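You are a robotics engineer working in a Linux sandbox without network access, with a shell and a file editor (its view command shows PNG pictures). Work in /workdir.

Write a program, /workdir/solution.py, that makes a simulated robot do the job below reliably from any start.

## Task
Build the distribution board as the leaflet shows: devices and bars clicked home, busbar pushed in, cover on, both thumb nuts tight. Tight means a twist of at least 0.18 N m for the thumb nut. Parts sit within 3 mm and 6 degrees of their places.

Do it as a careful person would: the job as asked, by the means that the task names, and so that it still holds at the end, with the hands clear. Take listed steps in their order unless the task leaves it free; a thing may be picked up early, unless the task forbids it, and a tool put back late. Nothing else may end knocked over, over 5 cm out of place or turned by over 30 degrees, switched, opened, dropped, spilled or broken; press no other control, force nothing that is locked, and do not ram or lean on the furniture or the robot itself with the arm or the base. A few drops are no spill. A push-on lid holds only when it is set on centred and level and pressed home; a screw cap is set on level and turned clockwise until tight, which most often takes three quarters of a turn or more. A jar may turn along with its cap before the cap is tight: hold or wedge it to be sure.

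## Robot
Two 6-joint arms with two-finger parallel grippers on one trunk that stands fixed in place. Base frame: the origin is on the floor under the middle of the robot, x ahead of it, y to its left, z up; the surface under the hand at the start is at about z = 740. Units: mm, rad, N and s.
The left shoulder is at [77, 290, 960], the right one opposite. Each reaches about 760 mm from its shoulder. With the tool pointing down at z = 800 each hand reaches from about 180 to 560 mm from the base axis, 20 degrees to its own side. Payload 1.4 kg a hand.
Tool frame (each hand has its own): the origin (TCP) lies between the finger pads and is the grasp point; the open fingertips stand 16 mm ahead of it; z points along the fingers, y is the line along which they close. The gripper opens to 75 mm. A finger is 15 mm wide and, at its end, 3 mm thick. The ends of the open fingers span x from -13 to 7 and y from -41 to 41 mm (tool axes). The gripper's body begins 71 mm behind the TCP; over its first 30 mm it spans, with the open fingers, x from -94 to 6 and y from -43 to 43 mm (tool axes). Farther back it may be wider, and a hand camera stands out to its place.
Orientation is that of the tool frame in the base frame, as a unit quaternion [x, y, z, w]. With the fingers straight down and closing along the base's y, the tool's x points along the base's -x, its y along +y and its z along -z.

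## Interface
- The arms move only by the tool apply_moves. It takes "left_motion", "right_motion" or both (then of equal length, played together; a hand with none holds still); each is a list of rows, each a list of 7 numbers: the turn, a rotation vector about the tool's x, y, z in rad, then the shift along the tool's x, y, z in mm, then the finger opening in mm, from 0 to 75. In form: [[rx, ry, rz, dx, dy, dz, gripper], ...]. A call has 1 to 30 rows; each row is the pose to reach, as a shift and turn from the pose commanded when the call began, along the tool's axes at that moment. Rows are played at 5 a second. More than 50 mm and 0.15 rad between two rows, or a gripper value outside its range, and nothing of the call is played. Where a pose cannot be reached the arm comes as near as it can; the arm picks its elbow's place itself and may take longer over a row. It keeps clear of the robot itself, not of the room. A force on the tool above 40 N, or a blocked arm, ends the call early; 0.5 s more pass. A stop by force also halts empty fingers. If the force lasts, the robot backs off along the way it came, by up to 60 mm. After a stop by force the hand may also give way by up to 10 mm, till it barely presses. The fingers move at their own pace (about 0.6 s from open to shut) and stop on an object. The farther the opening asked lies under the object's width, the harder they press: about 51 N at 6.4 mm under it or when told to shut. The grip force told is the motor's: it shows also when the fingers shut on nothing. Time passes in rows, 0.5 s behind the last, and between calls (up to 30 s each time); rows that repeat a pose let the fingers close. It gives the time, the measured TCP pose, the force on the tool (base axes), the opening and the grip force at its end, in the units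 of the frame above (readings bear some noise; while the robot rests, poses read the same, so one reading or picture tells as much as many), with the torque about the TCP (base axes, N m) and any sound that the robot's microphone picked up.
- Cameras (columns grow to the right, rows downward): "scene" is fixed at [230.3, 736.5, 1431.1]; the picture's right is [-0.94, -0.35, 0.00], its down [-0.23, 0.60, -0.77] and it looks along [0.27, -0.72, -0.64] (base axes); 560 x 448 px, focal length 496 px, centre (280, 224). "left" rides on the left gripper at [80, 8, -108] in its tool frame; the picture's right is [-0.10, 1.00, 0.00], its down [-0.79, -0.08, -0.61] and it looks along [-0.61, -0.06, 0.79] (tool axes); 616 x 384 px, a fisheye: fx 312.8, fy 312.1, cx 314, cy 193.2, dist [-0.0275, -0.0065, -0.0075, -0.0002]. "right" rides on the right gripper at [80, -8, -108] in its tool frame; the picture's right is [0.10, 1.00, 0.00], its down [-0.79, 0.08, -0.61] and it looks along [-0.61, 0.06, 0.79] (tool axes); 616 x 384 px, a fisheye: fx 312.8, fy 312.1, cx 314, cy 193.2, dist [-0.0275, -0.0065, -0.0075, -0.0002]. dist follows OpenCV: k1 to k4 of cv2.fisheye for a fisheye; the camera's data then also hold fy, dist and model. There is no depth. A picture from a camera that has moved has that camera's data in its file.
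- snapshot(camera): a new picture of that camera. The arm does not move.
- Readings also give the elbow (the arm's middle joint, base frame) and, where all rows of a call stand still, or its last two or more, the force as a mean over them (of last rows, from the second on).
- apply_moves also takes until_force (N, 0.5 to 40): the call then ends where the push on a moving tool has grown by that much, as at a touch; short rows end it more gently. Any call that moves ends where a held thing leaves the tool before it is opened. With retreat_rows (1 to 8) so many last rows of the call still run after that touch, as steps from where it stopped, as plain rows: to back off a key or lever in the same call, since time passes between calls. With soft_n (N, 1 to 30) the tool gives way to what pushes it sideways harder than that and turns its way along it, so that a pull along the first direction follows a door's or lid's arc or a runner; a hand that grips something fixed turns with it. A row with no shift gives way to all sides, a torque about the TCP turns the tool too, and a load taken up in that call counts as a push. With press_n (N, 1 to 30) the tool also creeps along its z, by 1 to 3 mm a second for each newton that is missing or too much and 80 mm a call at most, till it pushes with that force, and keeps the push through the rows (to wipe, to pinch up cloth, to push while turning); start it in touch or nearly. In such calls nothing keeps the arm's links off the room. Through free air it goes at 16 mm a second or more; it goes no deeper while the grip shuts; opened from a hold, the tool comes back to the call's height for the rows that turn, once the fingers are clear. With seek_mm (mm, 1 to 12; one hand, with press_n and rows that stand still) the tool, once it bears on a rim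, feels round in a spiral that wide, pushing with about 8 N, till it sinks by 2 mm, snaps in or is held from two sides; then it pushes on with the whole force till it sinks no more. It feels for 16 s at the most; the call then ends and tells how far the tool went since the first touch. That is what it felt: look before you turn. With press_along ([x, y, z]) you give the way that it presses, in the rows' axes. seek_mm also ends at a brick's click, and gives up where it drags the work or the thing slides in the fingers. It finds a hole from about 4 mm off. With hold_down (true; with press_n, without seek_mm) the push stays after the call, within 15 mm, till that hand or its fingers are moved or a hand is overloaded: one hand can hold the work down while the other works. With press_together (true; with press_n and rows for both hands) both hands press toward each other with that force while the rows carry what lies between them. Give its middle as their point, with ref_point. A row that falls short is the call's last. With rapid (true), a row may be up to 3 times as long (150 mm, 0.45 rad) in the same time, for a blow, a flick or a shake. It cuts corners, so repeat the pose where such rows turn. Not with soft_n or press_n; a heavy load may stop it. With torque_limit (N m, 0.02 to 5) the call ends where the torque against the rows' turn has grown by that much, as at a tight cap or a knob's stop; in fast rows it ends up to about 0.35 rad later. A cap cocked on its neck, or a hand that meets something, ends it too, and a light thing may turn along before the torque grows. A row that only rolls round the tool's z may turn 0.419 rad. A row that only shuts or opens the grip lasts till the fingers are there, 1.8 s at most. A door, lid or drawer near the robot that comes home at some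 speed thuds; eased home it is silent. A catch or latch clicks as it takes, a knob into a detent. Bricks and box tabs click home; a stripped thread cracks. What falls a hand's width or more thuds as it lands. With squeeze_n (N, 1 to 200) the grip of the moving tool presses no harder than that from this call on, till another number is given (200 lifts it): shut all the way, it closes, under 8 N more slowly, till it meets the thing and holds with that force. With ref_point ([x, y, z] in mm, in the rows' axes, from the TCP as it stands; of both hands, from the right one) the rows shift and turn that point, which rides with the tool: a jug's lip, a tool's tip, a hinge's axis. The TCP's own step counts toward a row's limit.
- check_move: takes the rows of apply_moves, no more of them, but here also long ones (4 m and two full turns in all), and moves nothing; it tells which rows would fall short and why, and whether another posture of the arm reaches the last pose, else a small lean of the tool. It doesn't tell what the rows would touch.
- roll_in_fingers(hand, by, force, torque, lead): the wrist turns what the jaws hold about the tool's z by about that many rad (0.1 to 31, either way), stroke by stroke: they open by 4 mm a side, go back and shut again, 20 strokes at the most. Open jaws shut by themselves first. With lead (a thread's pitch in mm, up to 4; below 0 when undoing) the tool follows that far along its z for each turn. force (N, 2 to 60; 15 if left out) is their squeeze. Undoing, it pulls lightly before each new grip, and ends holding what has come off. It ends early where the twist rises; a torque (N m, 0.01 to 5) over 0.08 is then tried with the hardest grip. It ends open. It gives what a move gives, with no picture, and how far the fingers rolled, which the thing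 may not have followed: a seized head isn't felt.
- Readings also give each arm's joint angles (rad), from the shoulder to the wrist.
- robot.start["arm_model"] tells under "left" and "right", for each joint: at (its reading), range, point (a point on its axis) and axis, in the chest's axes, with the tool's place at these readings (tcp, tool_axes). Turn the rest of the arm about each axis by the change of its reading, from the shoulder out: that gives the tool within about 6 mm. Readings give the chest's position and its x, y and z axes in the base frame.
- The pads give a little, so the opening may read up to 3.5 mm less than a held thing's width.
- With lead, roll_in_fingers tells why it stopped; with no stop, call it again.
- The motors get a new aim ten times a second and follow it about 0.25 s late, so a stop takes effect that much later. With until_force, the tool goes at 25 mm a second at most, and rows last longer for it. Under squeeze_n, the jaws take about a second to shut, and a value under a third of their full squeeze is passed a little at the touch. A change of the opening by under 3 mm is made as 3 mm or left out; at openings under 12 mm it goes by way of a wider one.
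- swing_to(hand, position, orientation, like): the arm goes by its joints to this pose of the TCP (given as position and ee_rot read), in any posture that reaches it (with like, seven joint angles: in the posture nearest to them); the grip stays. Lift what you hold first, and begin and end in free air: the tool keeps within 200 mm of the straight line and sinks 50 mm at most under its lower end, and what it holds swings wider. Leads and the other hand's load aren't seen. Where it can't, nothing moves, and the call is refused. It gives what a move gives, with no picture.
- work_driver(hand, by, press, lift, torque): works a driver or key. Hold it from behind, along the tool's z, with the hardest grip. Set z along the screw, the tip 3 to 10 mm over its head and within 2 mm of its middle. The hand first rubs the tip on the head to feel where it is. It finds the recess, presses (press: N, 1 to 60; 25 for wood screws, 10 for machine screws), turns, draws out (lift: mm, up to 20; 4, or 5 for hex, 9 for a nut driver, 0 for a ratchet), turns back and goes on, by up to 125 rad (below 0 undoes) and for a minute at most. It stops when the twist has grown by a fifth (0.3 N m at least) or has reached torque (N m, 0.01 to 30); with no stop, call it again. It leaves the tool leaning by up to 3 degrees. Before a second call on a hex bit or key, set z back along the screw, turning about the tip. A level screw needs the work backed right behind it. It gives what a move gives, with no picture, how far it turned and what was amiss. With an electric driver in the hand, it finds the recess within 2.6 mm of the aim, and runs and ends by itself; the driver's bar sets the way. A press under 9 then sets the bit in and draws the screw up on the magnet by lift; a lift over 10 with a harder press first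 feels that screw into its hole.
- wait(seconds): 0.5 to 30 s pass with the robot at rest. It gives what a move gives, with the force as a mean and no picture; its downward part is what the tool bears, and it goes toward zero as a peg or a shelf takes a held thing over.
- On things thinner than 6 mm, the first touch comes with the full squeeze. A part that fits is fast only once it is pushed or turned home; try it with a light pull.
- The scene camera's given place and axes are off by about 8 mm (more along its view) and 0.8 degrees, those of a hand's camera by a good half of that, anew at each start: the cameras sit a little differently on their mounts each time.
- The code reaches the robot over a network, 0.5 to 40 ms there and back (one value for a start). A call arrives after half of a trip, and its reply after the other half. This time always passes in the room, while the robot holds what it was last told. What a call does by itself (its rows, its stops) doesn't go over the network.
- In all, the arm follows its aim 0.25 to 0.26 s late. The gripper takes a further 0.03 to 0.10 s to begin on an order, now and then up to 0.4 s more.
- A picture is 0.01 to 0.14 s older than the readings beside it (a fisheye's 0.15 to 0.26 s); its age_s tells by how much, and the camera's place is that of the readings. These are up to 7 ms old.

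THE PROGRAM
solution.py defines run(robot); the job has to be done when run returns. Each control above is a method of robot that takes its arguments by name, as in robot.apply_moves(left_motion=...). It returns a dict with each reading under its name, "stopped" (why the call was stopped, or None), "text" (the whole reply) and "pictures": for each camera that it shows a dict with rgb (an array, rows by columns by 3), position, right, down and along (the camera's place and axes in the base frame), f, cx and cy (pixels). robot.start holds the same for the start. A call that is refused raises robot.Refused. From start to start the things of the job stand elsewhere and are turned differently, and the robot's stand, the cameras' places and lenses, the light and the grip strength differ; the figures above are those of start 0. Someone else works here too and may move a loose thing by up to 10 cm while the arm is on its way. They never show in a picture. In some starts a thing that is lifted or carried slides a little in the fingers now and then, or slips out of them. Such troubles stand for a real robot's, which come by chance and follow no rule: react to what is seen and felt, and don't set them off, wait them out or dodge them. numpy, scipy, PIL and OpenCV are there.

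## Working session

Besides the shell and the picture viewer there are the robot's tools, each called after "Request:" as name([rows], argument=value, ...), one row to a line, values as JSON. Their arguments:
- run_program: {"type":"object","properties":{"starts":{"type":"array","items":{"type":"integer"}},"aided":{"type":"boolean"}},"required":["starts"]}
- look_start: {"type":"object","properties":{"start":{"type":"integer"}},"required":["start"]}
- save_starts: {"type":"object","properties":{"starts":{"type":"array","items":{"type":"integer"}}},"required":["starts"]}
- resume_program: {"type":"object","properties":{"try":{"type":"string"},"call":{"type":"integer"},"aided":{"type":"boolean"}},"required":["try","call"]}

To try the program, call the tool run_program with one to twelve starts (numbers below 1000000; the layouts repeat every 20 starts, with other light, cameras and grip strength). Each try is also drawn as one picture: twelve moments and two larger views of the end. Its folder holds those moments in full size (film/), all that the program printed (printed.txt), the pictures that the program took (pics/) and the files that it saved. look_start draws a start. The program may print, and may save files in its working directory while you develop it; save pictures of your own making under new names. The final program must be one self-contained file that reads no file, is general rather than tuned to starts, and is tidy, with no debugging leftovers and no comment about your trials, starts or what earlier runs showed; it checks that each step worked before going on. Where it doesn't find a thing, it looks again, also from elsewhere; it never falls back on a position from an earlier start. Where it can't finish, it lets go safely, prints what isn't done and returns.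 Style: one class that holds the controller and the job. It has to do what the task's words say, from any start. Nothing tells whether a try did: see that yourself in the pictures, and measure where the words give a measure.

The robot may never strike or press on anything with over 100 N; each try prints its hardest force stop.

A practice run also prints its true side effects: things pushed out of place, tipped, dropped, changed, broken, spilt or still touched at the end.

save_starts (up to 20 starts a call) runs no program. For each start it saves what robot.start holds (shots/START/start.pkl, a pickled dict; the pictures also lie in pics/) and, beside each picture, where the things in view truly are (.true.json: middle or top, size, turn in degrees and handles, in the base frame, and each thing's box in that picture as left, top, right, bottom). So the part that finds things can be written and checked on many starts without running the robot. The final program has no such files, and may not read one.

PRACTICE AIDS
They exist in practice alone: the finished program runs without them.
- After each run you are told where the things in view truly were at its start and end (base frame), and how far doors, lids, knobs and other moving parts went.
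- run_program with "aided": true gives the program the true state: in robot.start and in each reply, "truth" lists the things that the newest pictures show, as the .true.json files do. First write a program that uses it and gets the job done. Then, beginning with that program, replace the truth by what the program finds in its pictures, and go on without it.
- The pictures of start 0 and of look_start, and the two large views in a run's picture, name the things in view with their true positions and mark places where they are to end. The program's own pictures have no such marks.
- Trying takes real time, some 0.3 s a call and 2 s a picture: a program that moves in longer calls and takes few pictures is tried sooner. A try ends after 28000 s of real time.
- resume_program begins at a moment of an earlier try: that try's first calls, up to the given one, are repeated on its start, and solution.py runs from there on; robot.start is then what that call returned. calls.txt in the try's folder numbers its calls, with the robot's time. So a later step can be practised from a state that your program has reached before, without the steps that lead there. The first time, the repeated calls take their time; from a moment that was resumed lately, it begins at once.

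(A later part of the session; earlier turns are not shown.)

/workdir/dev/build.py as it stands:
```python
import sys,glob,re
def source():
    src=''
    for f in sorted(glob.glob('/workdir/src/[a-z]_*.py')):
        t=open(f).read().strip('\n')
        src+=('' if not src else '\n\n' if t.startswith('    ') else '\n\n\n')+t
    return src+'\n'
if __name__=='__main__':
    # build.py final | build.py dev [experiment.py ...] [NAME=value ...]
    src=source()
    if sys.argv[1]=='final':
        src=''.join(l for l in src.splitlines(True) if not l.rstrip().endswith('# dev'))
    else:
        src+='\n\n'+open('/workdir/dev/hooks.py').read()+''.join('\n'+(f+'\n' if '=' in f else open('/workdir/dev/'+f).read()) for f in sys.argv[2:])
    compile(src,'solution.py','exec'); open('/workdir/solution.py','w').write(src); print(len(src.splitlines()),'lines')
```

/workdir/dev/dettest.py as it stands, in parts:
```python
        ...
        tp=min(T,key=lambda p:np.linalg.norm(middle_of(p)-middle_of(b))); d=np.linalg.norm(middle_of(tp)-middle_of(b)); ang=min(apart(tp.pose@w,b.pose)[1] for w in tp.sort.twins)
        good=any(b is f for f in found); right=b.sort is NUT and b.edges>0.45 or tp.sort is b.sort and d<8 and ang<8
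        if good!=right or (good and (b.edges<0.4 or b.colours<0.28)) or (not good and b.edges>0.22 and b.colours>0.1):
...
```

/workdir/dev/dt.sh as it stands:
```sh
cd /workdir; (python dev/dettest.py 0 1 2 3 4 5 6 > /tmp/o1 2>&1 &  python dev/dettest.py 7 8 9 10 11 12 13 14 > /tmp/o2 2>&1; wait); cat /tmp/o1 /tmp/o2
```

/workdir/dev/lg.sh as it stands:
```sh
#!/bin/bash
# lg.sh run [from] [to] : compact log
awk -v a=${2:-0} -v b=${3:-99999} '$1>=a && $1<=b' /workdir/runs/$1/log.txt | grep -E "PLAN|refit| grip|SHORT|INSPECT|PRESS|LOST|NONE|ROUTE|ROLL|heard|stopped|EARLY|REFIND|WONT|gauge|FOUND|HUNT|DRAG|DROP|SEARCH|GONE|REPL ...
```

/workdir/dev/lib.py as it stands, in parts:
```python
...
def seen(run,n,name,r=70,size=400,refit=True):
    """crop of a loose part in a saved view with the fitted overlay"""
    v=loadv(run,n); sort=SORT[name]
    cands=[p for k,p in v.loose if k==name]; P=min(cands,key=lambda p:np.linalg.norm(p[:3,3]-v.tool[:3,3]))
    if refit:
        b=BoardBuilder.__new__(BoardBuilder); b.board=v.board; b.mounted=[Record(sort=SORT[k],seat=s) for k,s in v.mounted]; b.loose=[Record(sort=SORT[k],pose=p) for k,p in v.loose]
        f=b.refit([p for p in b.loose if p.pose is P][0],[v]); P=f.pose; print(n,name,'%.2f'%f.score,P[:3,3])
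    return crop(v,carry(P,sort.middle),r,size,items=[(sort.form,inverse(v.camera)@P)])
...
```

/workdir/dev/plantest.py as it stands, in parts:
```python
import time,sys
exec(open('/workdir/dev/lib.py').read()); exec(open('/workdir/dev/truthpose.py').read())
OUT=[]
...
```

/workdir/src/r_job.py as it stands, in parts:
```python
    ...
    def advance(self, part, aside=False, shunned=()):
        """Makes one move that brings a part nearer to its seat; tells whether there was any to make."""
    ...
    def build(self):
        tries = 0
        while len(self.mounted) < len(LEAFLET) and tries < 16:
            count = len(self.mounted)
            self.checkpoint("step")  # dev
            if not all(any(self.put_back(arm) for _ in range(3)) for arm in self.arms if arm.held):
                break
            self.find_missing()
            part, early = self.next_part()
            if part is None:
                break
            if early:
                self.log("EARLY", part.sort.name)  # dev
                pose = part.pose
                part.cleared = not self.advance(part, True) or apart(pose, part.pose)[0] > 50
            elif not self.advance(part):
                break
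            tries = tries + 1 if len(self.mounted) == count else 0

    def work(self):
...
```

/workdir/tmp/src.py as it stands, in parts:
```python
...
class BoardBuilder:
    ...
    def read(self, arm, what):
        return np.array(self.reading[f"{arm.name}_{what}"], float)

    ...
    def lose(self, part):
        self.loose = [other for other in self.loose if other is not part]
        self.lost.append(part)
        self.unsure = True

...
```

```bash
cd /workdir; python - <<'E'
p='src/r_job.py'; s=open(p).read()
s=s.replace('''            elif not self.advance(part):
                break
''','''            elif not self.advance(part):
                self.lose(part)
                tries += 4
''')
open(p,'w').write(s)
p='dev/lib.py'; s=open(p).read()
s=s.replace("if p.pose is P][0],[v])","if p.pose is P][0],v)")
open(p,'w').write(s)
E
sh dev/dt.sh 2>&1 | cut -c1-200; python dev/build.py dev LIMIT=3000
```

```text
030_start101 17 17 37 s ['socket 0.28'] 
  cover                  [ 512. -426.] g 13944 col 0.93 edges 0.62 n6 OK REJECT 
  arrester socket        [328.  88.] g 3712 col 1.02 edges 0.69 n8 OK REJECT 
  main switch            [688. 310.] g 3783 col 0.84 edges 0.75 n5 OK REJECT 
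  earth leakage breaker  [592. 203.] g 3481 col 0.83 edges 0.63 n8 OK REJECT 
  blue breaker           [638.  62.] g 1828 col 0.66 edges 0.63 n8 OK REJECT 
  green breaker          [477. 208.] g 2229 col 0.70 edges 0.67 n8 OK REJECT 
  black breaker          [451. 298.] g 1734 col 0.72 edges 0.65 n8 OK REJECT 
  busbar                 [287. -45.] g 1713 col 0.80 edges 0.65 n8 OK REJECT 
  green breaker          [555. 273.] g 1646 col 0.59 edges 0.64 n8 OK REJECT 
  yellow breaker         [555. 351.] g 1380 col 0.58 edges 0.63 n7 OK REJECT 
  blue breaker           [342. 333.] g 1079 col 0.41 edges 0.68 n8 OK REJECT 
  end stop               [ 583. -244.] g 736 col 0.55 edges 0.44 n8 OK REJECT 
  neutral bar            [608. -84.] g 517 col 0.44 edges 0.66 n8 OK REJECT 
  arrester cartridge     [ 251. -187.] g 331 col 0.31 edges 0.63 n8 OK REJECT 
  earth bar              [399. 205.] g 506 col 0.42 edges 0.62 n8 OK REJECT 
  thumb nut              [ 400. -211.] g 412 col 0.75 edges 0.57 n8 OK REJECT 
  thumb nut              [ 322. -247.] g 318 col 0.59 edges 0.52 n8 OK REJECT
029_start102 17 19 34 s ['socket 0.07', 'tridge 0.31'] 
  cover                  [ 512. -384.] g 14985 col 0.99 edges 0.62 n8 OK REJECT 
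  main switch            [427. 164.] g 3732 col 0.78 edges 0.67 n8 OK REJECT 
  earth leakage breaker  [651. 175.] g 3792 col 0.83 edges 0.56 n8 OK REJECT 
  arrester socket        [299. -27.] g 3405 col 0.99 edges 0.65 n8 OK REJECT 
  green breaker          [470. 239.] g 1742 col 0.59 edges 0.54 n8 OK REJECT 
  busbar                 [637. -84.] g 1668 col 0.77 edges 0.64 n8 OK REJECT 
  green breaker          [537. 292.] g 1450 col 0.56 edges 0.56 n8 OK REJECT 
  yellow breaker         [447. 377.] g 1202 col 0.49 edges 0.47 n8 OK REJECT 
  blue breaker           [557. 174.] g 1620 col 0.54 edges 0.57 n8 OK REJECT 
  blue breaker           [401. 322.] g 1264 col 0.49 edges 0.54 n8 OK REJECT 
  end stop               [386. -43.] g 882 col 0.62 edges 0.39 n8 OK REJECT 
  arrester cartridge     [ 521. -268.] g 460 col 0.43 edges 0.68 n8 OK REJECT 
  earth bar              [219. 148.] g 359 col 0.33 edges 0.51 n8 OK REJECT 
  neutral bar            [ 706. -266.] g 329 col 0.31 edges 0.57 n7 OK REJECT 
  thumb nut              [ 448. -223.] g 304 col 0.54 edges 0.54 n8 OK REJECT 
  thumb nut              [414. 277.] g 250 col 0.47 edges 0.22 n8 ?? black breaker 42 82 REJECT 
  black breaker          [442. 280.] g 1566 col 0.66 edges 0.53 n8 OK REJECT 
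  thumb nut              [ 624. -195.] g 221 col 0.43 edges 0.53 n8 OK REJECT
029_start103 17 17 35 s ['socket 0.23'] 
  cover                  [ 638. -453.] g 19918 col 1.05 edges 0.64 n4 OK REJECT 
  earth leakage breaker  [464. 127.] g 4116 col 1.01 edges 0.68 n8 OK REJECT 
  main switch            [343. 162.] g 3703 col 0.86 edges 0.65 n8 OK REJECT 
  arrester socket        [318. -93.] g 3506 col 1.13 edges 0.66 n8 OK REJECT 
  busbar                 [ 654. -123.] g 2172 col 0.93 edges 0.72 n8 OK REJECT 
  black breaker          [409. 258.] g 1894 col 0.75 edges 0.52 n8 OK REJECT 
  yellow breaker         [554. 302.] g 1544 col 0.59 edges 0.53 n7 OK REJECT 
  green breaker          [490. 196.] g 1859 col 0.63 edges 0.57 n8 OK REJECT 
  green breaker          [600. 211.] g 1785 col 0.57 edges 0.55 n6 OK REJECT 
  blue breaker           [418. 334.] g 1304 col 0.55 edges 0.56 n7 OK REJECT 
  end stop               [ 611. -279.] g 812 col 0.57 edges 0.40 n8 OK REJECT 
  blue breaker           [646.  41.] g 1267 col 0.59 edges 0.57 n8 OK REJECT 
  arrester cartridge     [ 350. -303.] g 667 col 0.57 edges 0.68 n8 OK REJECT 
  neutral bar            [ 502. -287.] g 496 col 0.42 edges 0.62 n8 OK REJECT 
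  earth bar              [648. 145.] g 419 col 0.39 edges 0.50 n7 OK REJECT 
  thumb nut              [ 370. -223.] g 370 col 0.68 edges 0.53 n8 OK REJECT 
  thumb nut              [ 367. -381.] g 401 col 0.71 edges 0.55 n8 OK REJECT
029_start104 17 19 37 s ['socket 0.28'] 
  cover                  [ 488. -455.] g 16108 col 0.93 edges 0.62 n6 OK REJECT 
  earth leakage breaker  [645. 394.] g 4846 col 1.00 edges 0.66 n4 OK REJECT 
  main switch            [306.  65.] g 3304 col 0.73 edges 0.69 n8 OK REJECT 
  arrester socket        [ 272. -142.] g 3450 col 1.00 edges 0.64 n8 OK REJECT 
  black breaker          [336. 226.] g 1846 col 0.73 edges 0.56 n8 OK REJECT 
  busbar                 [628. -66.] g 1898 col 0.83 edges 0.69 n8 OK REJECT 
  green breaker          [507. 133.] g 2090 col 0.66 edges 0.60 n8 OK REJECT 
  green breaker          [484. 197.] g 1872 col 0.59 edges 0.58 n8 OK REJECT 
  blue breaker           [356. 271.] g 1213 col 0.45 edges 0.56 n8 OK REJECT 
  yellow breaker         [607. 183.] g 1518 col 0.55 edges 0.53 n8 OK REJECT 
  blue breaker           [611. 130.] g 1148 col 0.51 edges 0.58 n8 OK REJECT 
  end stop               [ 354. -134.] g 773 col 0.50 edges 0.46 n8 OK REJECT 
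  arrester cartridge     [ 534. -286.] g 539 col 0.50 edges 0.68 n8 OK REJECT 
  earth bar              [624. 237.] g 421 col 0.42 edges 0.59 n7 OK REJECT 
  thumb nut              [ 639. -179.] g 371 col 0.68 edges 0.56 n8 OK REJECT 
  neutral bar            [ 659. -282.] g 363 col 0.33 edges 0.53 n8 OK REJECT 
  thumb nut              [ 574. -236.] g 270 col 0.60 edges 0.48 n8 OK REJECT
030_start105 17 18 34 s ['socket 0.27'] 
  cover                  [ 531. -506.] g 17892 col 0.91 edges 0.66 n4 OK REJECT 
  earth leakage breaker  [335. 375.] g 5096 col 1.03 edges 0.70 n8 OK REJECT 
  main switch            [260. 237.] g 3958 col 0.86 edges 0.71 n8 OK REJECT 
  arrester socket        [ 696. -318.] g 1942 col 0.57 edges 0.29 n8 ?? arrester socket 15 180 REJECT 
  black breaker          [437. 231.] g 1769 col 0.58 edges 0.56 n8 OK REJECT 
  blue breaker           [516. 184.] g 1586 col 0.47 edges 0.47 n8 OK REJECT 
  blue breaker           [493. 115.] g 2065 col 0.68 edges 0.64 n8 OK REJECT 
  busbar                 [ 319. -201.] g 1883 col 0.82 edges 0.63 n8 OK REJECT 
  yellow breaker         [543. 315.] g 1529 col 0.64 edges 0.62 n6 OK REJECT 
  green breaker          [372. 160.] g 1395 col 0.61 edges 0.64 n8 OK REJECT 
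  green breaker          [620. 197.] g 1759 col 0.61 edges 0.64 n6 OK REJECT 
  end stop               [ 294. -391.] g 986 col 0.63 edges 0.50 n8 OK REJECT 
  neutral bar            [631.  96.] g 506 col 0.47 edges 0.64 n8 OK REJECT 
  earth bar              [629. 274.] g 490 col 0.40 edges 0.58 n5 OK REJECT 
  thumb nut              [ 517. -315.] g 312 col 0.57 edges 0.60 n8 OK REJECT 
  arrester cartridge     [312. -90.] g 470 col 0.41 edges 0.63 n8 OK REJECT 
  thumb nut              [ 624. -193.] g 337 col 0.62 edges 0.58 n8 OK REJECT 
  arrester socket        [ 705. -324.] g 2624 col 0.79 edges 0.54 n8 OK REJECT
030_start106 17 17 36 s ['socket 0.22'] 
  cover                  [ 627. -430.] g 19078 col 1.00 edges 0.64 n4 OK REJECT 
  earth leakage breaker  [666. 270.] g 3979 col 0.96 edges 0.60 n7 OK REJECT 
  main switch            [506. 436.] g 4003 col 0.94 edges 0.68 n5 OK REJECT 
  arrester socket        [313.  25.] g 2976 col 0.85 edges 0.60 n7 OK REJECT 
  green breaker          [478. 261.] g 2061 col 0.66 edges 0.58 n7 OK REJECT 
  black breaker          [366. 264.] g 1416 col 0.54 edges 0.53 n8 OK REJECT 
  green breaker          [350. 215.] g 1516 col 0.54 edges 0.59 n8 OK REJECT 
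  busbar                 [621. -88.] g 1929 col 0.84 edges 0.70 n8 OK REJECT 
  blue breaker           [531. 318.] g 1309 col 0.59 edges 0.62 n8 OK REJECT 
  yellow breaker         [453. 360.] g 1323 col 0.55 edges 0.52 n8 OK REJECT 
  end stop               [ 318. -222.] g 845 col 0.59 edges 0.56 n8 OK REJECT 
  blue breaker           [555. 154.] g 2037 col 0.73 edges 0.63 n8 OK REJECT 
  neutral bar            [ 604. -255.] g 458 col 0.43 edges 0.63 n8 OK REJECT 
  arrester cartridge     [ 348. -121.] g 517 col 0.46 edges 0.66 n8 OK REJECT 
  earth bar              [468. 184.] g 399 col 0.39 edges 0.64 n8 OK REJECT 
  thumb nut              [ 502. -268.] g 266 col 0.51 edges 0.57 n8 OK REJECT 
  thumb nut              [ 682. -297.] g 266 col 0.49 edges 0.56 n8 OK REJECT
030_start108 17 18 38 s ['socket 0.10'] 
  cover                  [ 579. -379.] g 14251 col 0.93 edges 0.62 n8 OK REJECT 
  earth leakage breaker  [235. 287.] g 4435 col 0.93 edges 0.64 n8 OK REJECT 
  main switch            [419. 444.] g 4150 col 0.96 edges 0.65 n8 OK REJECT 
  arrester socket        [231. -86.] g 3559 col 1.02 edges 0.63 n7 OK REJECT 
  black breaker          [441. 267.] g 2555 col 0.84 edges 0.57 n8 OK REJECT 
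  busbar                 [ 618. -168.] g 1986 col 0.91 edges 0.74 n8 OK REJECT 
  green breaker          [420. 172.] g 1839 col 0.68 edges 0.61 n8 OK REJECT 
  green breaker          [519. 220.] g 1849 col 0.61 edges 0.57 n8 OK REJECT 
  blue breaker           [455. 357.] g 1403 col 0.61 edges 0.60 n8 OK REJECT 
  end stop               [319.  77.] g 828 col 0.57 edges 0.55 n8 OK REJECT 
  blue breaker           [529. 158.] g 1695 col 0.71 edges 0.64 n8 OK REJECT 
  arrester cartridge     [297.   3.] g 580 col 0.52 edges 0.71 n7 OK REJECT 
  neutral bar            [ 462. -213.] g 608 col 0.51 edges 0.65 n8 OK REJECT 
  earth bar              [612.   1.] g 448 col 0.41 edges 0.62 n8 OK REJECT 
  yellow breaker         [561. 360.] g 1654 col 0.68 edges 0.59 n8 OK REJECT 
  thumb nut              [ 378. -253.] g 287 col 0.57 edges 0.53 n8 OK REJECT 
  thumb nut              [ 226. -302.] g 275 col 0.50 edges 0.53 n8 OK REJECT
030_start109 17 17 35 s ['socket 0.43'] 
  cover                  [ 509. -415.] g 16933 col 1.07 edges 0.64 n8 OK REJECT 
  arrester socket        [326.  39.] g 3856 col 1.09 edges 0.68 n8 OK REJECT 
  main switch            [363. 166.] g 1860 col 0.61 edges 0.71 n8 OK REJECT 
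  green breaker          [408. 218.] g 1576 col 0.64 edges 0.69 n8 OK REJECT 
  earth leakage breaker  [578. 219.] g 2686 col 0.69 edges 0.61 n8 OK REJECT 
  black breaker          [386. 317.] g 1785 col 0.65 edges 0.63 n8 OK REJECT 
  blue breaker           [453. 380.] g 1392 col 0.63 edges 0.67 n8 OK REJECT 
  busbar                 [628. -39.] g 1738 col 0.84 edges 0.68 n8 OK REJECT 
  green breaker          [535. 285.] g 1825 col 0.61 edges 0.64 n8 OK REJECT 
  yellow breaker         [570. 332.] g 1008 col 0.49 edges 0.65 n7 OK REJECT 
  end stop               [ 558. -232.] g 795 col 0.57 edges 0.46 n8 OK REJECT 
  blue breaker           [572. 168.] g 1430 col 0.65 edges 0.70 n8 OK REJECT 
  neutral bar            [ 514. -293.] g 563 col 0.50 edges 0.65 n8 OK REJECT 
  earth bar              [655. 314.] g 439 col 0.40 edges 0.62 n6 OK REJECT 
  arrester cartridge     [ 742. -285.] g 395 col 0.39 edges 0.67 n6 OK REJECT 
  thumb nut              [333. -60.] g 359 col 0.64 edges 0.57 n8 OK REJECT 
  thumb nut              [ 317. -130.] g 319 col 0.57 edges 0.54 n8 OK REJECT
030_start112 17 19 34 s ['socket 0.08'] 
  cover                  [ 640. -457.] g 15465 col 0.90 edges 0.66 n5 OK REJECT 
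  main switch            [666. 174.] g 3393 col 0.84 edges 0.66 n6 OK REJECT 
  arrester socket        [ 376. -175.] g 3354 col 0.98 edges 0.67 n8 OK REJECT 
  busbar                 [643. -17.] g 1903 col 0.87 edges 0.74 n8 OK REJECT 
  black breaker          [433. 202.] g 2190 col 0.81 edges 0.60 n8 OK REJECT 
  blue breaker           [340. 201.] g 1414 col 0.55 edges 0.66 n8 OK REJECT 
  green breaker          [448. 143.] g 1797 col 0.62 edges 0.61 n8 OK REJECT 
  blue breaker           [494.  90.] g 2020 col 0.64 edges 0.64 n8 OK REJECT 
  yellow breaker         [431. 285.] g 1525 col 0.62 edges 0.64 n6 OK REJECT 
  end stop               [ 648. -264.] g 926 col 0.64 edges 0.44 n8 OK REJECT 
  green breaker          [630.  86.] g 1353 col 0.54 edges 0.62 n8 OK REJECT 
  neutral bar            [ 636. -175.] g 555 col 0.47 edges 0.65 n8 OK REJECT 
  arrester cartridge     [368. -87.] g 573 col 0.52 edges 0.66 n8 OK REJECT 
  earth bar              [305. -37.] g 484 col 0.43 edges 0.62 n8 OK REJECT 
  thumb nut              [ 478. -291.] g 345 col 0.65 edges 0.55 n8 OK REJECT 
  thumb nut              [ 584. -317.] g 329 col 0.63 edges 0.58 n8 OK REJECT 
  earth leakage breaker  [545. 146.] g 2097 col 0.75 edges 0.65 n7 OK REJECT
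030_start114 17 19 36 s ['switch 0.27', 'socket 0.06'] 
  cover                  [ 455. -394.] g 17631 col 0.96 edges 0.62 n7 OK REJECT 
  earth leakage breaker  [467. 513.] g 4545 col 1.10 edges 0.66 n5 OK REJECT 
  main switch            [650. 229.] g 3920 col 0.85 edges 0.72 n7 OK REJECT 
  arrester socket        [303.  -5.] g 3233 col 0.88 edges 0.68 n7 OK REJECT 
  black breaker          [465. 311.] g 2423 col 0.79 edges 0.60 n8 OK REJECT 
  busbar                 [669.  25.] g 1658 col 0.79 edges 0.68 n8 OK REJECT 
  green breaker          [543. 350.] g 1542 col 0.62 edges 0.62 n8 OK REJECT 
  yellow breaker         [664. 339.] g 1365 col 0.59 edges 0.58 n5 OK REJECT 
  green breaker          [330. 252.] g 1687 col 0.60 edges 0.62 n8 OK REJECT 
  blue breaker           [513. 231.] g 1330 col 0.61 edges 0.64 n8 OK REJECT 
  blue breaker           [555. 404.] g 1102 col 0.57 edges 0.60 n7 OK REJECT 
  end stop               [387. -83.] g 748 col 0.53 edges 0.51 n8 OK REJECT 
  neutral bar            [ 315. -156.] g 382 col 0.33 edges 0.60 n8 OK REJECT 
  thumb nut              [618. -85.] g 376 col 0.69 edges 0.58 n8 OK REJECT 
  earth bar              [386.  78.] g 404 col 0.35 edges 0.60 n8 OK REJECT 
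  arrester cartridge     [ 460. -254.] g 418 col 0.37 edges 0.67 n8 OK REJECT 
  thumb nut              [275. -95.] g 273 col 0.53 edges 0.54 n8 OK REJECT
030_start116 17 17 35 s ['socket 0.01'] 
  cover                  [ 679. -373.] g 14237 col 0.85 edges 0.61 n5 OK REJECT 
  earth leakage breaker  [738. 222.] g 3988 col 0.86 edges 0.66 n7 OK REJECT 
  main switch            [478. 411.] g 3939 col 0.92 edges 0.73 n6 OK REJECT 
  arrester socket        [ 597. -228.] g 2430 col 0.81 edges 0.71 n8 OK REJECT 
  blue breaker           [388. 237.] g 1618 col 0.65 edges 0.65 n8 OK REJECT 
  black breaker          [384. 305.] g 1368 col 0.55 edges 0.60 n8 OK REJECT 
  busbar                 [638.  -2.] g 1242 col 0.64 edges 0.69 n8 OK REJECT 
  green breaker          [538. 235.] g 1707 col 0.56 edges 0.66 n8 OK REJECT 
  blue breaker           [607. 186.] g 1840 col 0.56 edges 0.65 n8 OK REJECT 
  green breaker          [505. 296.] g 1290 col 0.47 edges 0.65 n8 OK REJECT 
  end stop               [ 218. -119.] g 560 col 0.41 edges 0.60 n8 OK REJECT 
  yellow breaker         [650. 321.] g 929 col 0.39 edges 0.61 n6 OK REJECT 
  neutral bar            [ 349. -324.] g 535 col 0.44 edges 0.64 n8 OK REJECT 
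  earth bar              [376.  11.] g 518 col 0.43 edges 0.62 n7 OK REJECT 
  arrester cartridge     [368. -54.] g 488 col 0.43 edges 0.69 n8 OK REJECT 
  thumb nut              [ 488. -352.] g 228 col 0.42 edges 0.61 n8 OK REJECT 
  thumb nut              [ 334. -157.] g 281 col 0.51 edges 0.54 n8 OK REJECT
016_start0 17 17 33 s ['switch 0.12', 'socket 0.23'] 
  cover                  [ 593. -426.] g 14452 col 0.94 edges 0.62 n5 OK REJECT 
  earth leakage breaker  [324. -38.] g 4469 col 0.95 edges 0.71 n5 OK REJECT 
  main switch            [449. 386.] g 4692 col 1.07 edges 0.81 n1 OK REJECT 
  arrester socket        [ 338. -410.] g 3013 col 0.96 edges 0.71 n4 OK REJECT 
  busbar                 [632.  -6.] g 2131 col 0.92 edges 0.78 n8 OK REJECT 
  blue breaker           [529. 127.] g 1429 col 0.62 edges 0.65 n8 OK REJECT 
  green breaker          [490. 180.] g 1300 col 0.52 edges 0.66 n8 OK REJECT 
  end stop               [ 239. -193.] g 755 col 0.55 edges 0.67 n8 OK REJECT 
  blue breaker           [381. 290.] g 1240 col 0.67 edges 0.74 n2 OK REJECT 
  neutral bar            [ 544. -282.] g 521 col 0.47 edges 0.69 n8 OK REJECT 
  arrester cartridge     [ 329. -147.] g 501 col 0.50 edges 0.74 n8 OK REJECT 
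  thumb nut              [ 383. -253.] g 315 col 0.58 edges 0.58 n8 OK REJECT 
  earth bar              [619. 145.] g 320 col 0.35 edges 0.57 n7 OK REJECT 
  thumb nut              [ 647. -296.] g 249 col 0.47 edges 0.52 n7 OK REJECT 
  yellow breaker         [630. 306.] g 2187 col 0.64 edges 0.62 n2 OK REJECT 
  black breaker          [343. 125.] g 2049 col 0.73 edges 0.67 n7 OK REJECT 
  green breaker          [343. 195.] g 1169 col 0.52 edges 0.70 n6 OK REJECT
016_start10 16 20 35 s ['socket 0.11', 'reaker 0.42', 'tridge 0.37'] 
  cover                  [ 556. -377.] g 14763 col 1.01 edges 0.64 n6 OK REJECT 
  main switch            [574. 435.] g 3874 col 0.83 edges 0.66 n2 OK REJECT 
  arrester socket        [ 336. -156.] g 3411 col 1.07 edges 0.65 n8 OK REJECT 
  earth leakage breaker  [599. 215.] g 3079 col 0.77 edges 0.55 n8 OK REJECT 
  yellow breaker         [594. 321.] g 2820 col 0.68 edges 0.46 n2 OK REJECT 
  busbar                 [ 631. -118.] g 1732 col 0.81 edges 0.69 n8 OK REJECT 
  green breaker          [416. 195.] g 1781 col 0.67 edges 0.60 n8 OK REJECT 
  green breaker          [471. 269.] g 1771 col 0.72 edges 0.63 n8 OK REJECT 
  blue breaker           [601. 144.] g 1711 col 0.65 edges 0.58 n8 OK REJECT 
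  end stop               [ 419. -472.] g 866 col 0.71 edges 0.50 n2 OK REJECT 
  arrester cartridge     [ 527. -261.] g 627 col 0.58 edges 0.70 n8 OK REJECT 
  earth bar              [329.  71.] g 483 col 0.43 edges 0.57 n8 OK REJECT 
  thumb nut              [356. -13.] g 331 col 0.60 edges 0.49 n8 OK REJECT 
  neutral bar            [419. 378.] g 264 col 0.22 edges 0.34 n1 ?? blue breaker 33 120 REJECT 
  thumb nut              [ 653. -274.] g 207 col 0.42 edges 0.51 n8 OK REJECT 
  black breaker          [474. 318.] g 1296 col 0.78 edges 0.56 n4 OK REJECT
016_start11 17 17 33 s ['socket 0.31', 'tridge 0.13'] 
  cover                  [ 656. -496.] g 14160 col 1.00 edges 0.62 n2 OK REJECT 
  arrester socket        [421. -86.] g 4110 col 1.13 edges 0.66 n8 OK REJECT 
  earth leakage breaker  [711. 335.] g 3704 col 0.96 edges 0.57 n3 OK REJECT 
  main switch            [534. 360.] g 3588 col 0.93 edges 0.60 n3 OK REJECT 
  busbar                 [666. -91.] g 1853 col 0.84 edges 0.67 n8 OK REJECT 
  green breaker          [532. 274.] g 1447 col 0.55 edges 0.51 n4 OK REJECT 
  blue breaker           [372. 208.] g 1206 col 0.49 edges 0.59 n4 OK REJECT 
  blue breaker           [612. 156.] g 1958 col 0.65 edges 0.55 n8 OK REJECT 
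  green breaker          [485. 149.] g 1824 col 0.69 edges 0.61 n8 OK REJECT 
  end stop               [389.  58.] g 886 col 0.57 edges 0.56 n8 OK REJECT 
  arrester cartridge     [ 457. -328.] g 534 col 0.51 edges 0.67 n7 OK REJECT 
  neutral bar            [ 632. -275.] g 511 col 0.44 edges 0.60 n8 OK REJECT 
  earth bar              [297. 119.] g 434 col 0.41 edges 0.57 n7 OK REJECT 
  thumb nut              [ 431. -184.] g 411 col 0.74 edges 0.60 n8 OK REJECT 
  thumb nut              [ 348. -205.] g 313 col 0.58 edges 0.50 n8 OK REJECT 
  yellow breaker         [631. 264.] g 1520 col 0.57 edges 0.53 n3 OK REJECT 
  black breaker          [479. 214.] g 1598 col 0.79 edges 0.56 n4 OK REJECT
016_start13 17 17 23 s ['reaker 0.12', 'socket 0.31'] 
  cover                  [ 642. -363.] g 15843 col 1.00 edges 0.67 n3 OK REJECT 
  earth leakage breaker  [487. 510.] g 5532 col 1.09 edges 0.72 n1 OK REJECT 
  main switch            [302. -66.] g 3716 col 0.90 edges 0.73 n6 OK REJECT 
  arrester socket        [343.  49.] g 4130 col 1.14 edges 0.72 n7 OK REJECT 
  busbar                 [622. 151.] g 1741 col 0.77 edges 0.71 n8 OK REJECT 
  black breaker          [414. 261.] g 2107 col 0.83 edges 0.67 n8 OK REJECT 
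  blue breaker           [505. 416.] g 1489 col 0.58 edges 0.68 n3 OK REJECT 
  yellow breaker         [620. 384.] g 1503 col 0.68 edges 0.67 n3 OK REJECT 
  green breaker          [446. 334.] g 1481 col 0.65 edges 0.69 n7 OK REJECT 
  blue breaker           [528. 246.] g 1854 col 0.70 edges 0.66 n8 OK REJECT 
  arrester cartridge     [ 295. -242.] g 534 col 0.53 edges 0.69 n6 OK REJECT 
  neutral bar            [ 494. -224.] g 601 col 0.55 edges 0.68 n8 OK REJECT 
  end stop               [ 616. -184.] g 587 col 0.45 edges 0.49 n8 OK REJECT 
  thumb nut              [ 431. -242.] g 370 col 0.69 edges 0.62 n8 OK REJECT 
  earth bar              [608. 309.] g 284 col 0.39 edges 0.55 n7 OK REJECT 
  thumb nut              [ 271. -157.] g 315 col 0.65 edges 0.54 n4 OK REJECT 
  green breaker          [323. 154.] g 1999 col 0.68 edges 0.69 n4 OK REJECT
2258 lines
```

```bash
cd /workdir; sed -i 's/good=any(b is f for f in found)/good=plausible(b)/' dev/dettest.py
```

```text
(no output)
```

Request:
run_program(starts=[220,231,225,232])

```text
start 220: the program ran to its end; ended at 1795 s after 1341 calls; force stops 0; side effects: none; picture: runs/032_start220/film.png
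truly, at the start (base frame, mm): comb busbar middle [634.0, -9.0, 747.0], turned -99.0 degrees; board cover middle [593.0, -426.0, 751.0], turned 4.0 degrees; main switch middle [457.0, 382.0, 758.0], turned 11.0 degrees; earth leakage breaker middle [328.0, -39.0, 758.0], turned 179.0 degrees; circuit breaker middle [635.0, 300.0, 777.0], turned -114.0 degrees; circuit breaker middle [533.0, 124.0, 777.0], turned -89.0 degrees; circuit breaker middle [350.0, 192.0, 777.0], turned -97.0 degrees; circuit breaker middle [389.0, 286.0, 777.0], turned -90.0 degrees; circuit breaker middle [349.0, 122.0, 777.0], turned -84.0 degrees; circuit breaker middle [495.0, 176.0, 777.0], turned -61.0 degrees; arrester socket middle [341.0, -409.0, 749.0], turned 178.0 degrees; end stop middle [242.0, -192.0, 745.0], turned -166.0 degrees; arrester cartridge middle [332.0, -146.0, 747.0], turned -19.0 degrees; neutral bar middle [546.0, -283.0, 747.0], turned -140.0 degrees; earth bar middle [624.0, 142.0, 747.0], turned 73.0 degrees; thumb nut middle [386.0, -252.0, 746.0], turned -71.0 degrees
truly, at the end (base frame, mm): comb busbar middle [447.0, -91.0, 776.0], turned -90.0 degrees; board cover middle [495.0, -81.0, 809.0], turned -90.0 degrees; main switch middle [495.0, 6.0, 788.0], turned -90.0 degrees; earth leakage breaker middle [495.0, -30.0, 788.0], turned -90.0 degrees; circuit breaker middle [495.0, -57.0, 788.0], turned -90.0 degrees; circuit breaker middle [495.0, -75.0, 788.0], turned -90.0 degrees; circuit breaker middle [495.0, -93.0, 788.0], turned -90.0 degrees; circuit breaker middle [495.0, -111.0, 788.0], turned -90.0 degrees; circuit breaker middle [495.0, -129.0, 788.0], turned -90.0 degrees; circuit breaker middle [495.0, -147.0, 788.0], turned -90.0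 degrees; arrester socket middle [495.0, -165.0, 782.0], turned -90.0 degrees; arrester cartridge middle [495.0, -165.0, 813.0], turned -90.0 degrees; thumb nut middle [495.0, 52.0, 807.0], turned 90.0 degrees; thumb nut middle [495.0, -212.0, 807.0], turned 131.0 degrees

start 231: the program ran to its end; ended at 2183 s after 1621 calls; force stops 0; side effects: none; picture: runs/032_start231/film.png
truly, at the start (base frame, mm): comb busbar middle [661.0, -84.0, 747.0], turned 91.0 degrees; board cover middle [656.0, -487.0, 751.0], turned 0.0 degrees; main switch middle [533.0, 364.0, 758.0], turned 118.0 degrees; earth leakage breaker middle [709.0, 340.0, 758.0], turned -179.0 degrees; circuit breaker middle [627.0, 269.0, 777.0], turned -92.0 degrees; circuit breaker middle [604.0, 161.0, 777.0], turned -82.0 degrees; circuit breaker middle [480.0, 153.0, 777.0], turned -99.0 degrees; circuit breaker middle [369.0, 209.0, 777.0], turned -91.0 degrees; circuit breaker middle [473.0, 219.0, 777.0], turned -93.0 degrees; circuit breaker middle [529.0, 278.0, 777.0], turned -104.0 degrees; arrester socket middle [418.0, -82.0, 749.0], turned -168.0 degrees; end stop middle [385.0, 62.0, 745.0], turned 62.0 degrees; arrester cartridge middle [456.0, -323.0, 747.0], turned 5.0 degrees; neutral bar middle [629.0, -267.0, 747.0], turned -156.0 degrees; earth bar middle [292.0, 120.0, 747.0], turned -91.0 degrees; thumb nut middle [347.0, -200.0, 746.0], turned 179.0 degrees
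truly, at the end (base frame, mm): comb busbar middle [497.0, -94.0, 776.0], turned -90.0 degrees; board cover middle [545.0, -79.0, 809.0], turned -90.0 degrees; main switch middle [545.0, 6.0, 788.0], turned -89.0 degrees; earth leakage breaker middle [545.0, -30.0, 788.0], turned -90.0 degrees; circuit breaker middle [545.0, -57.0, 788.0], turned -90.0 degrees; circuit breaker middle [545.0, -111.0, 788.0], turned -90.0 degrees; circuit breaker middle [545.0, -93.0, 788.0], turned -90.0 degrees; circuit breaker middle [545.0, -75.0, 788.0], turned -90.0 degrees; circuit breaker middle [545.0, -129.0, 788.0], turned -89.0 degrees; circuit breaker middle [545.0, -147.0, 788.0], turned -89.0 degrees; arrester socket middle [545.0, -165.0, 782.0], turned -90.0 degrees; end stop middle [545.0, -179.0, 768.0], turned 90.0 degrees; arrester cartridge middle [545.0, -165.0, 813.0], turned 90.0 degrees; thumb nut middle [545.0, 52.0, 807.0], turned 74.0 degrees; thumb nut middle [545.0, -212.0, 807.0], turned 161.0 degrees

start 225: the program ran to its end; ended at 1991 s after 1508 calls; force stops 1, the hardest at 40 N; side effects: none; picture: runs/032_start225/film.png
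truly, at the start (base frame, mm): comb busbar middle [330.0, -195.0, 747.0], turned -178.0 degrees; board cover middle [550.0, -487.0, 751.0], turned -169.0 degrees; main switch middle [263.0, 238.0, 758.0], turned -148.0 degrees; earth leakage breaker middle [334.0, 378.0, 758.0], turned 95.0 degrees; circuit breaker middle [541.0, 323.0, 777.0], turned -67.0 degrees; circuit breaker middle [496.0, 123.0, 777.0], turned -105.0 degrees; circuit breaker middle [376.0, 164.0, 777.0], turned -58.0 degrees; circuit breaker middle [518.0, 191.0, 777.0], turned -84.0 degrees; circuit breaker middle [437.0, 237.0, 777.0], turned -105.0 degrees; circuit breaker middle [621.0, 207.0, 777.0], turned -88.0 degrees; arrester socket middle [716.0, -308.0, 749.0], turned 174.0 degrees; end stop middle [313.0, -378.0, 745.0], turned -116.0 degrees; arrester cartridge middle [321.0, -85.0, 747.0], turned 64.0 degrees; neutral bar middle [633.0, 107.0, 747.0], turned 93.0 degrees; earth bar middle [627.0, 283.0, 747.0], turned 86.0 degrees; thumb nut middle [633.0, -180.0, 746.0], turned -66.0 degrees
truly, at the end (base frame, mm): comb busbar middle [448.0, -94.0, 776.0], turned -90.0 degrees; board cover middle [495.0, -80.0, 809.0], turned -90.0 degrees; main switch middle [495.0, 6.0, 788.0], turned -91.0 degrees; earth leakage breaker middle [495.0, -30.0, 788.0], turned -90.0 degrees; circuit breaker middle [495.0, -57.0, 788.0], turned -90.0 degrees; circuit breaker middle [495.0, -111.0, 788.0], turned -90.0 degrees; circuit breaker middle [495.0, -93.0, 788.0], turned -90.0 degrees; circuit breaker middle [495.0, -75.0, 788.0], turned -90.0 degrees; circuit breaker middle [495.0, -129.0, 788.0], turned -89.0 degrees; circuit breaker middle [495.0, -147.0, 788.0], turned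 -90.0 degrees; arrester socket middle [495.0, -165.0, 782.0], turned -90.0 degrees; arrester cartridge middle [495.0, -165.0, 813.0], turned -91.0 degrees; thumb nut middle [495.0, -212.0, 807.0], turned -135.0 degrees; thumb nut middle [495.0, 52.0, 807.0], turned -72.0 degrees; folded orange t-shirt middle [-33.0, 639.0, 769.0], turned 1.0 degrees; folded orange t-shirt middle [-36.0, 646.0, 749.0], turned -1.0 degrees

start 232: the program ran to its end; ended at 1559 s after 1145 calls; force stops 0; side effects: none; picture: runs/032_start232/film.png
truly, at the start (base frame, mm): comb busbar middle [638.0, -38.0, 747.0], turned -99.0 degrees; board cover middle [619.0, -477.0, 751.0], turned -13.0 degrees; main switch middle [670.0, 149.0, 758.0], turned -36.0 degrees; earth leakage breaker middle [548.0, 127.0, 777.0], turned -85.0 degrees; circuit breaker middle [441.0, 268.0, 777.0], turned -82.0 degrees; circuit breaker middle [495.0, 73.0, 777.0], turned -96.0 degrees; circuit breaker middle [451.0, 127.0, 777.0], turned -97.0 degrees; circuit breaker middle [347.0, 188.0, 777.0], turned -92.0 degrees; circuit breaker middle [439.0, 186.0, 777.0], turned -60.0 degrees; circuit breaker middle [630.0, 63.0, 777.0], turned -76.0 degrees; arrester socket middle [366.0, -186.0, 749.0], turned 108.0 degrees; end stop middle [634.0, -284.0, 745.0], turned 118.0 degrees; arrester cartridge middle [363.0, -98.0, 747.0], turned 3.0 degrees; neutral bar middle [626.0, -196.0, 747.0], turned 59.0 degrees; earth bar middle [302.0, -46.0, 747.0], turned -173.0 degrees; thumb nut middle [568.0, -334.0, 746.0], turned 52.0 degrees
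truly, at the end (base frame, mm): comb busbar middle [284.0, 167.0, 747.0], turned -3.0 degrees; board cover middle [619.0, -477.0, 751.0], turned -13.0 degrees; main switch middle [495.0, -44.0, 788.0], turned -90.0 degrees; earth leakage breaker middle [495.0, -80.0, 788.0], turned -90.0 degrees; circuit breaker middle [495.0, -107.0, 788.0], turned -90.0 degrees; circuit breaker middle [495.0, -125.0, 788.0], turned -90.0 degrees; circuit breaker middle [495.0, -143.0, 788.0], turned -90.0 degrees; circuit breaker middle [495.0, -161.0, 788.0], turned -90.0 degrees; circuit breaker middle [495.0, -179.0, 788.0], turned -89.0 degrees; circuit breaker middle [630.0, 63.0, 777.0], turned -76.0 degrees; arrester socket middle [366.0, -186.0, 749.0], turned 108.0 degrees; end stop middle [634.0, -284.0, 745.0], turned 118.0 degrees; arrester cartridge middle [363.0, -98.0, 747.0], turned 3.0 degrees; neutral bar middle [559.0, -75.0, 759.0], turned 90.0 degrees; earth bar middle [559.0, -185.0, 759.0], turned -90.0 degrees; thumb nut middle [568.0, -334.0, 746.0], turned 52.0 degrees
Not done: green breaker
Not done: arrester socket
Not done: end stop
Not done: arrester cartridge
Not done: busbar
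Not done: cover
Not done: thumb nut
Not done: thumb nut
```

```bash
cd /workdir; sh dev/lg.sh 032_start232 | grep -E "PLAN|NONE|LOST|DRAG|HUNT|GONE|SEARCH|ROUTE|BLOCK|WONT|EARLY|pop" | cut -c1-130 | tail -60
```

```text
118.7 SEARCH 0 ['blue br']
187.1 SEARCH 1 ['blue br']
236.2 SEARCH 2 ['blue br']
283.2 EARLY main switch
283.2 DRAG main switch left [667.62 174.47 757.7] [-107.25 89.99 0.] [0.41 -0.11 -0.91]
313.1 SEARCH 0 ['main switch', 'blue br']
333.2 GONE green br [449.11 143.62 777.5]
333.2 GONE green br [631.78 86.37 777.5]
333.2 HUNT green br [449.11 143.62 777.5] [(np.float64(0.12), np.float64(-0.08)), (np.float64(0.65), np.float64(0.05)), (np.float6
333.2 HUNT green br [631.78 86.37 777.5] [(np.float64(0.14), np.float64(-0.16)), (np.float64(0.13), np.float64(-0.13)), (np.float6
366.0 SEARCH 1 ['green br', 'blue breaker', 'green breaker']
405.8 HUNT green br [449.11 143.62 777.5] [(np.float64(0.14), np.float64(-0.15)), (np.float64(0.11), np.float64(-0.37)), (np.float
405.8 HUNT green br [631.78 86.37 777.5] [(np.float64(0.12), np.float64(-0.2)), (np.float64(0.18), np.float64(-0.22)), (np.float64
405.8 SEARCH 2 ['blue br', 'green breaker']
472.9 HUNT green br [449.11 143.62 777.5] [(np.float64(0.01), np.float64(-1.18)), (np.float64(0.01), np.float64(-1.16)), (np.float
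472.9 HUNT green br [631.78 86.37 777.5] [(np.float64(0.13), np.float64(-0.2)), (np.float64(0.15), np.float64(-0.2)), (np.float64(
472.9 EARLY busbar
472.9 PLAN busbar right 14.463552 w 16 lean 45 45 skew 12 at [643. -16. 747.] [280. 184. 740.]
533.3 PLAN neutral bar right 27.797894 w 56 lean 35 35 skew 0 at [638. -175. 747.] [363.68 69.9 747.]
577.4 PLAN neutral bar left 18.459904 w 56 lean 50 40 skew 0 at [358. 78. 747.] [360. 80. 740.]
609.0 PLAN neutral bar right 2.78 w 56 lean 25 25 skew 0 at [359. 80. 751.] seat
619.8 REPLAN
619.8 SEARCH 0 ['neutral bar', 'blue br', 'green breaker']
658.1 PLAN neutral bar right 2.93 w 14 lean 25 25 skew 0 at [301. 75. 751.] seat
713.1 PLAN earth bar left 184917 w 56 lean 50 40 skew 0 at [306. -36. 747.] [280. 0. 740.]
744.5 PLAN earth bar right 2.41 w 56 lean 15 15 skew 0 at [280. 2. 751.] seat
792.3 PLAN main switch left 91614 w 44.60 lean 25 25 skew 0 at [582. 248. 758.] [273.49 -3.07 757.7]
816.2 PLAN main switch right 2.06 w 44.60 lean 50 40 skew 0 at [279. -40. 758.] seat
861.3 PLAN RCD left 1.74 w 44.60 lean 35 35 skew 0 at [546. 146. 778.] seat
902.8 PLAN yellow br left 3.86 w 44.60 lean 40 40 skew 0 at [432. 286. 778.] seat
970.4 PLAN yellow br right 1.49 w 44.60 lean 9.68 10 skew 0 at [502. -91. 789.] seat
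1001.2 PLAN blue br right 2.89 w 44.60 lean 35 35 skew 0 at [495. 90. 778.] seat
1034.9 PLAN green br right 2.09 w 44.60 lean 35 35 skew 0 at [449. 144. 778.] seat
1065.8 PLAN blue br left 8.28278 w 44.60 lean 30 60 skew 0 at [343. 236. 749.] [280. -240. 740.]
1095.4 PLAN blue br right 1.07 w 44.60 lean 0 0 skew 0 at [279. -239. 778.] seat
1133.6 PLAN black br right 7.744344 w 17.60 lean 45 45 skew 0 at [433. 203. 778.] [280. -40. 740.]
1159.0 PLAN black br right 1.07 w 44.60 lean 0 0 skew 0 at [279. -42. 778.] seat
1192.2 PLAN green br left 8.103016 w 17.60 lean 40 50 skew 0 at [641. 91. 778.] [300. 40. 740.]
1204.3 REPLAN
1204.3 SEARCH 0 ['green br']
1239.7 HUNT green br [632.73 83.81 778.] [(np.float64(0.12), np.float64(-0.22)), (np.float64(0.0), np.float64(0.0)), (np.float64(0
1239.7 SEARCH 1 ['green br']
1295.3 HUNT green br [632.73 83.81 778.] [(np.float64(0.12), np.float64(-0.22)), (np.float64(0.0), np.float64(0.0)), (np.float64(0
1295.3 SEARCH 2 ['green br']
1347.7 HUNT green br [632.73 83.81 778.] [(np.float64(0.13), np.float64(-0.24)), (np.float64(0.0), np.float64(0.0)), (np.float64(0
1347.7 SEARCH 3 ['green br']
1397.5 HUNT green br [632.73 83.81 778.] [(np.float64(0.13), np.float64(-0.24)), (np.float64(0.0), np.float64(0.0)), (np.float64(0
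1397.5 SEARCH 4 ['green br']
1441.4 HUNT green br [632.73 83.81 778.] [(np.float64(0.13), np.float64(-0.25)), (np.float64(0.0), np.float64(0.0)), (np.float64(0
1441.4 SEARCH 5 ['green br']
1491.9 HUNT green br [632.73 83.81 778.] [(np.float64(0.13), np.float64(-0.25)), (np.float64(0.0), np.float64(0.0)), (np.float64(0
1491.9 SEARCH 6 ['green br']
1540.8 HUNT green br [632.73 83.81 778.] [(np.float64(0.13), np.float64(-0.26)), (np.float64(0.0), np.float64(0.0)), (np.float64(0
```

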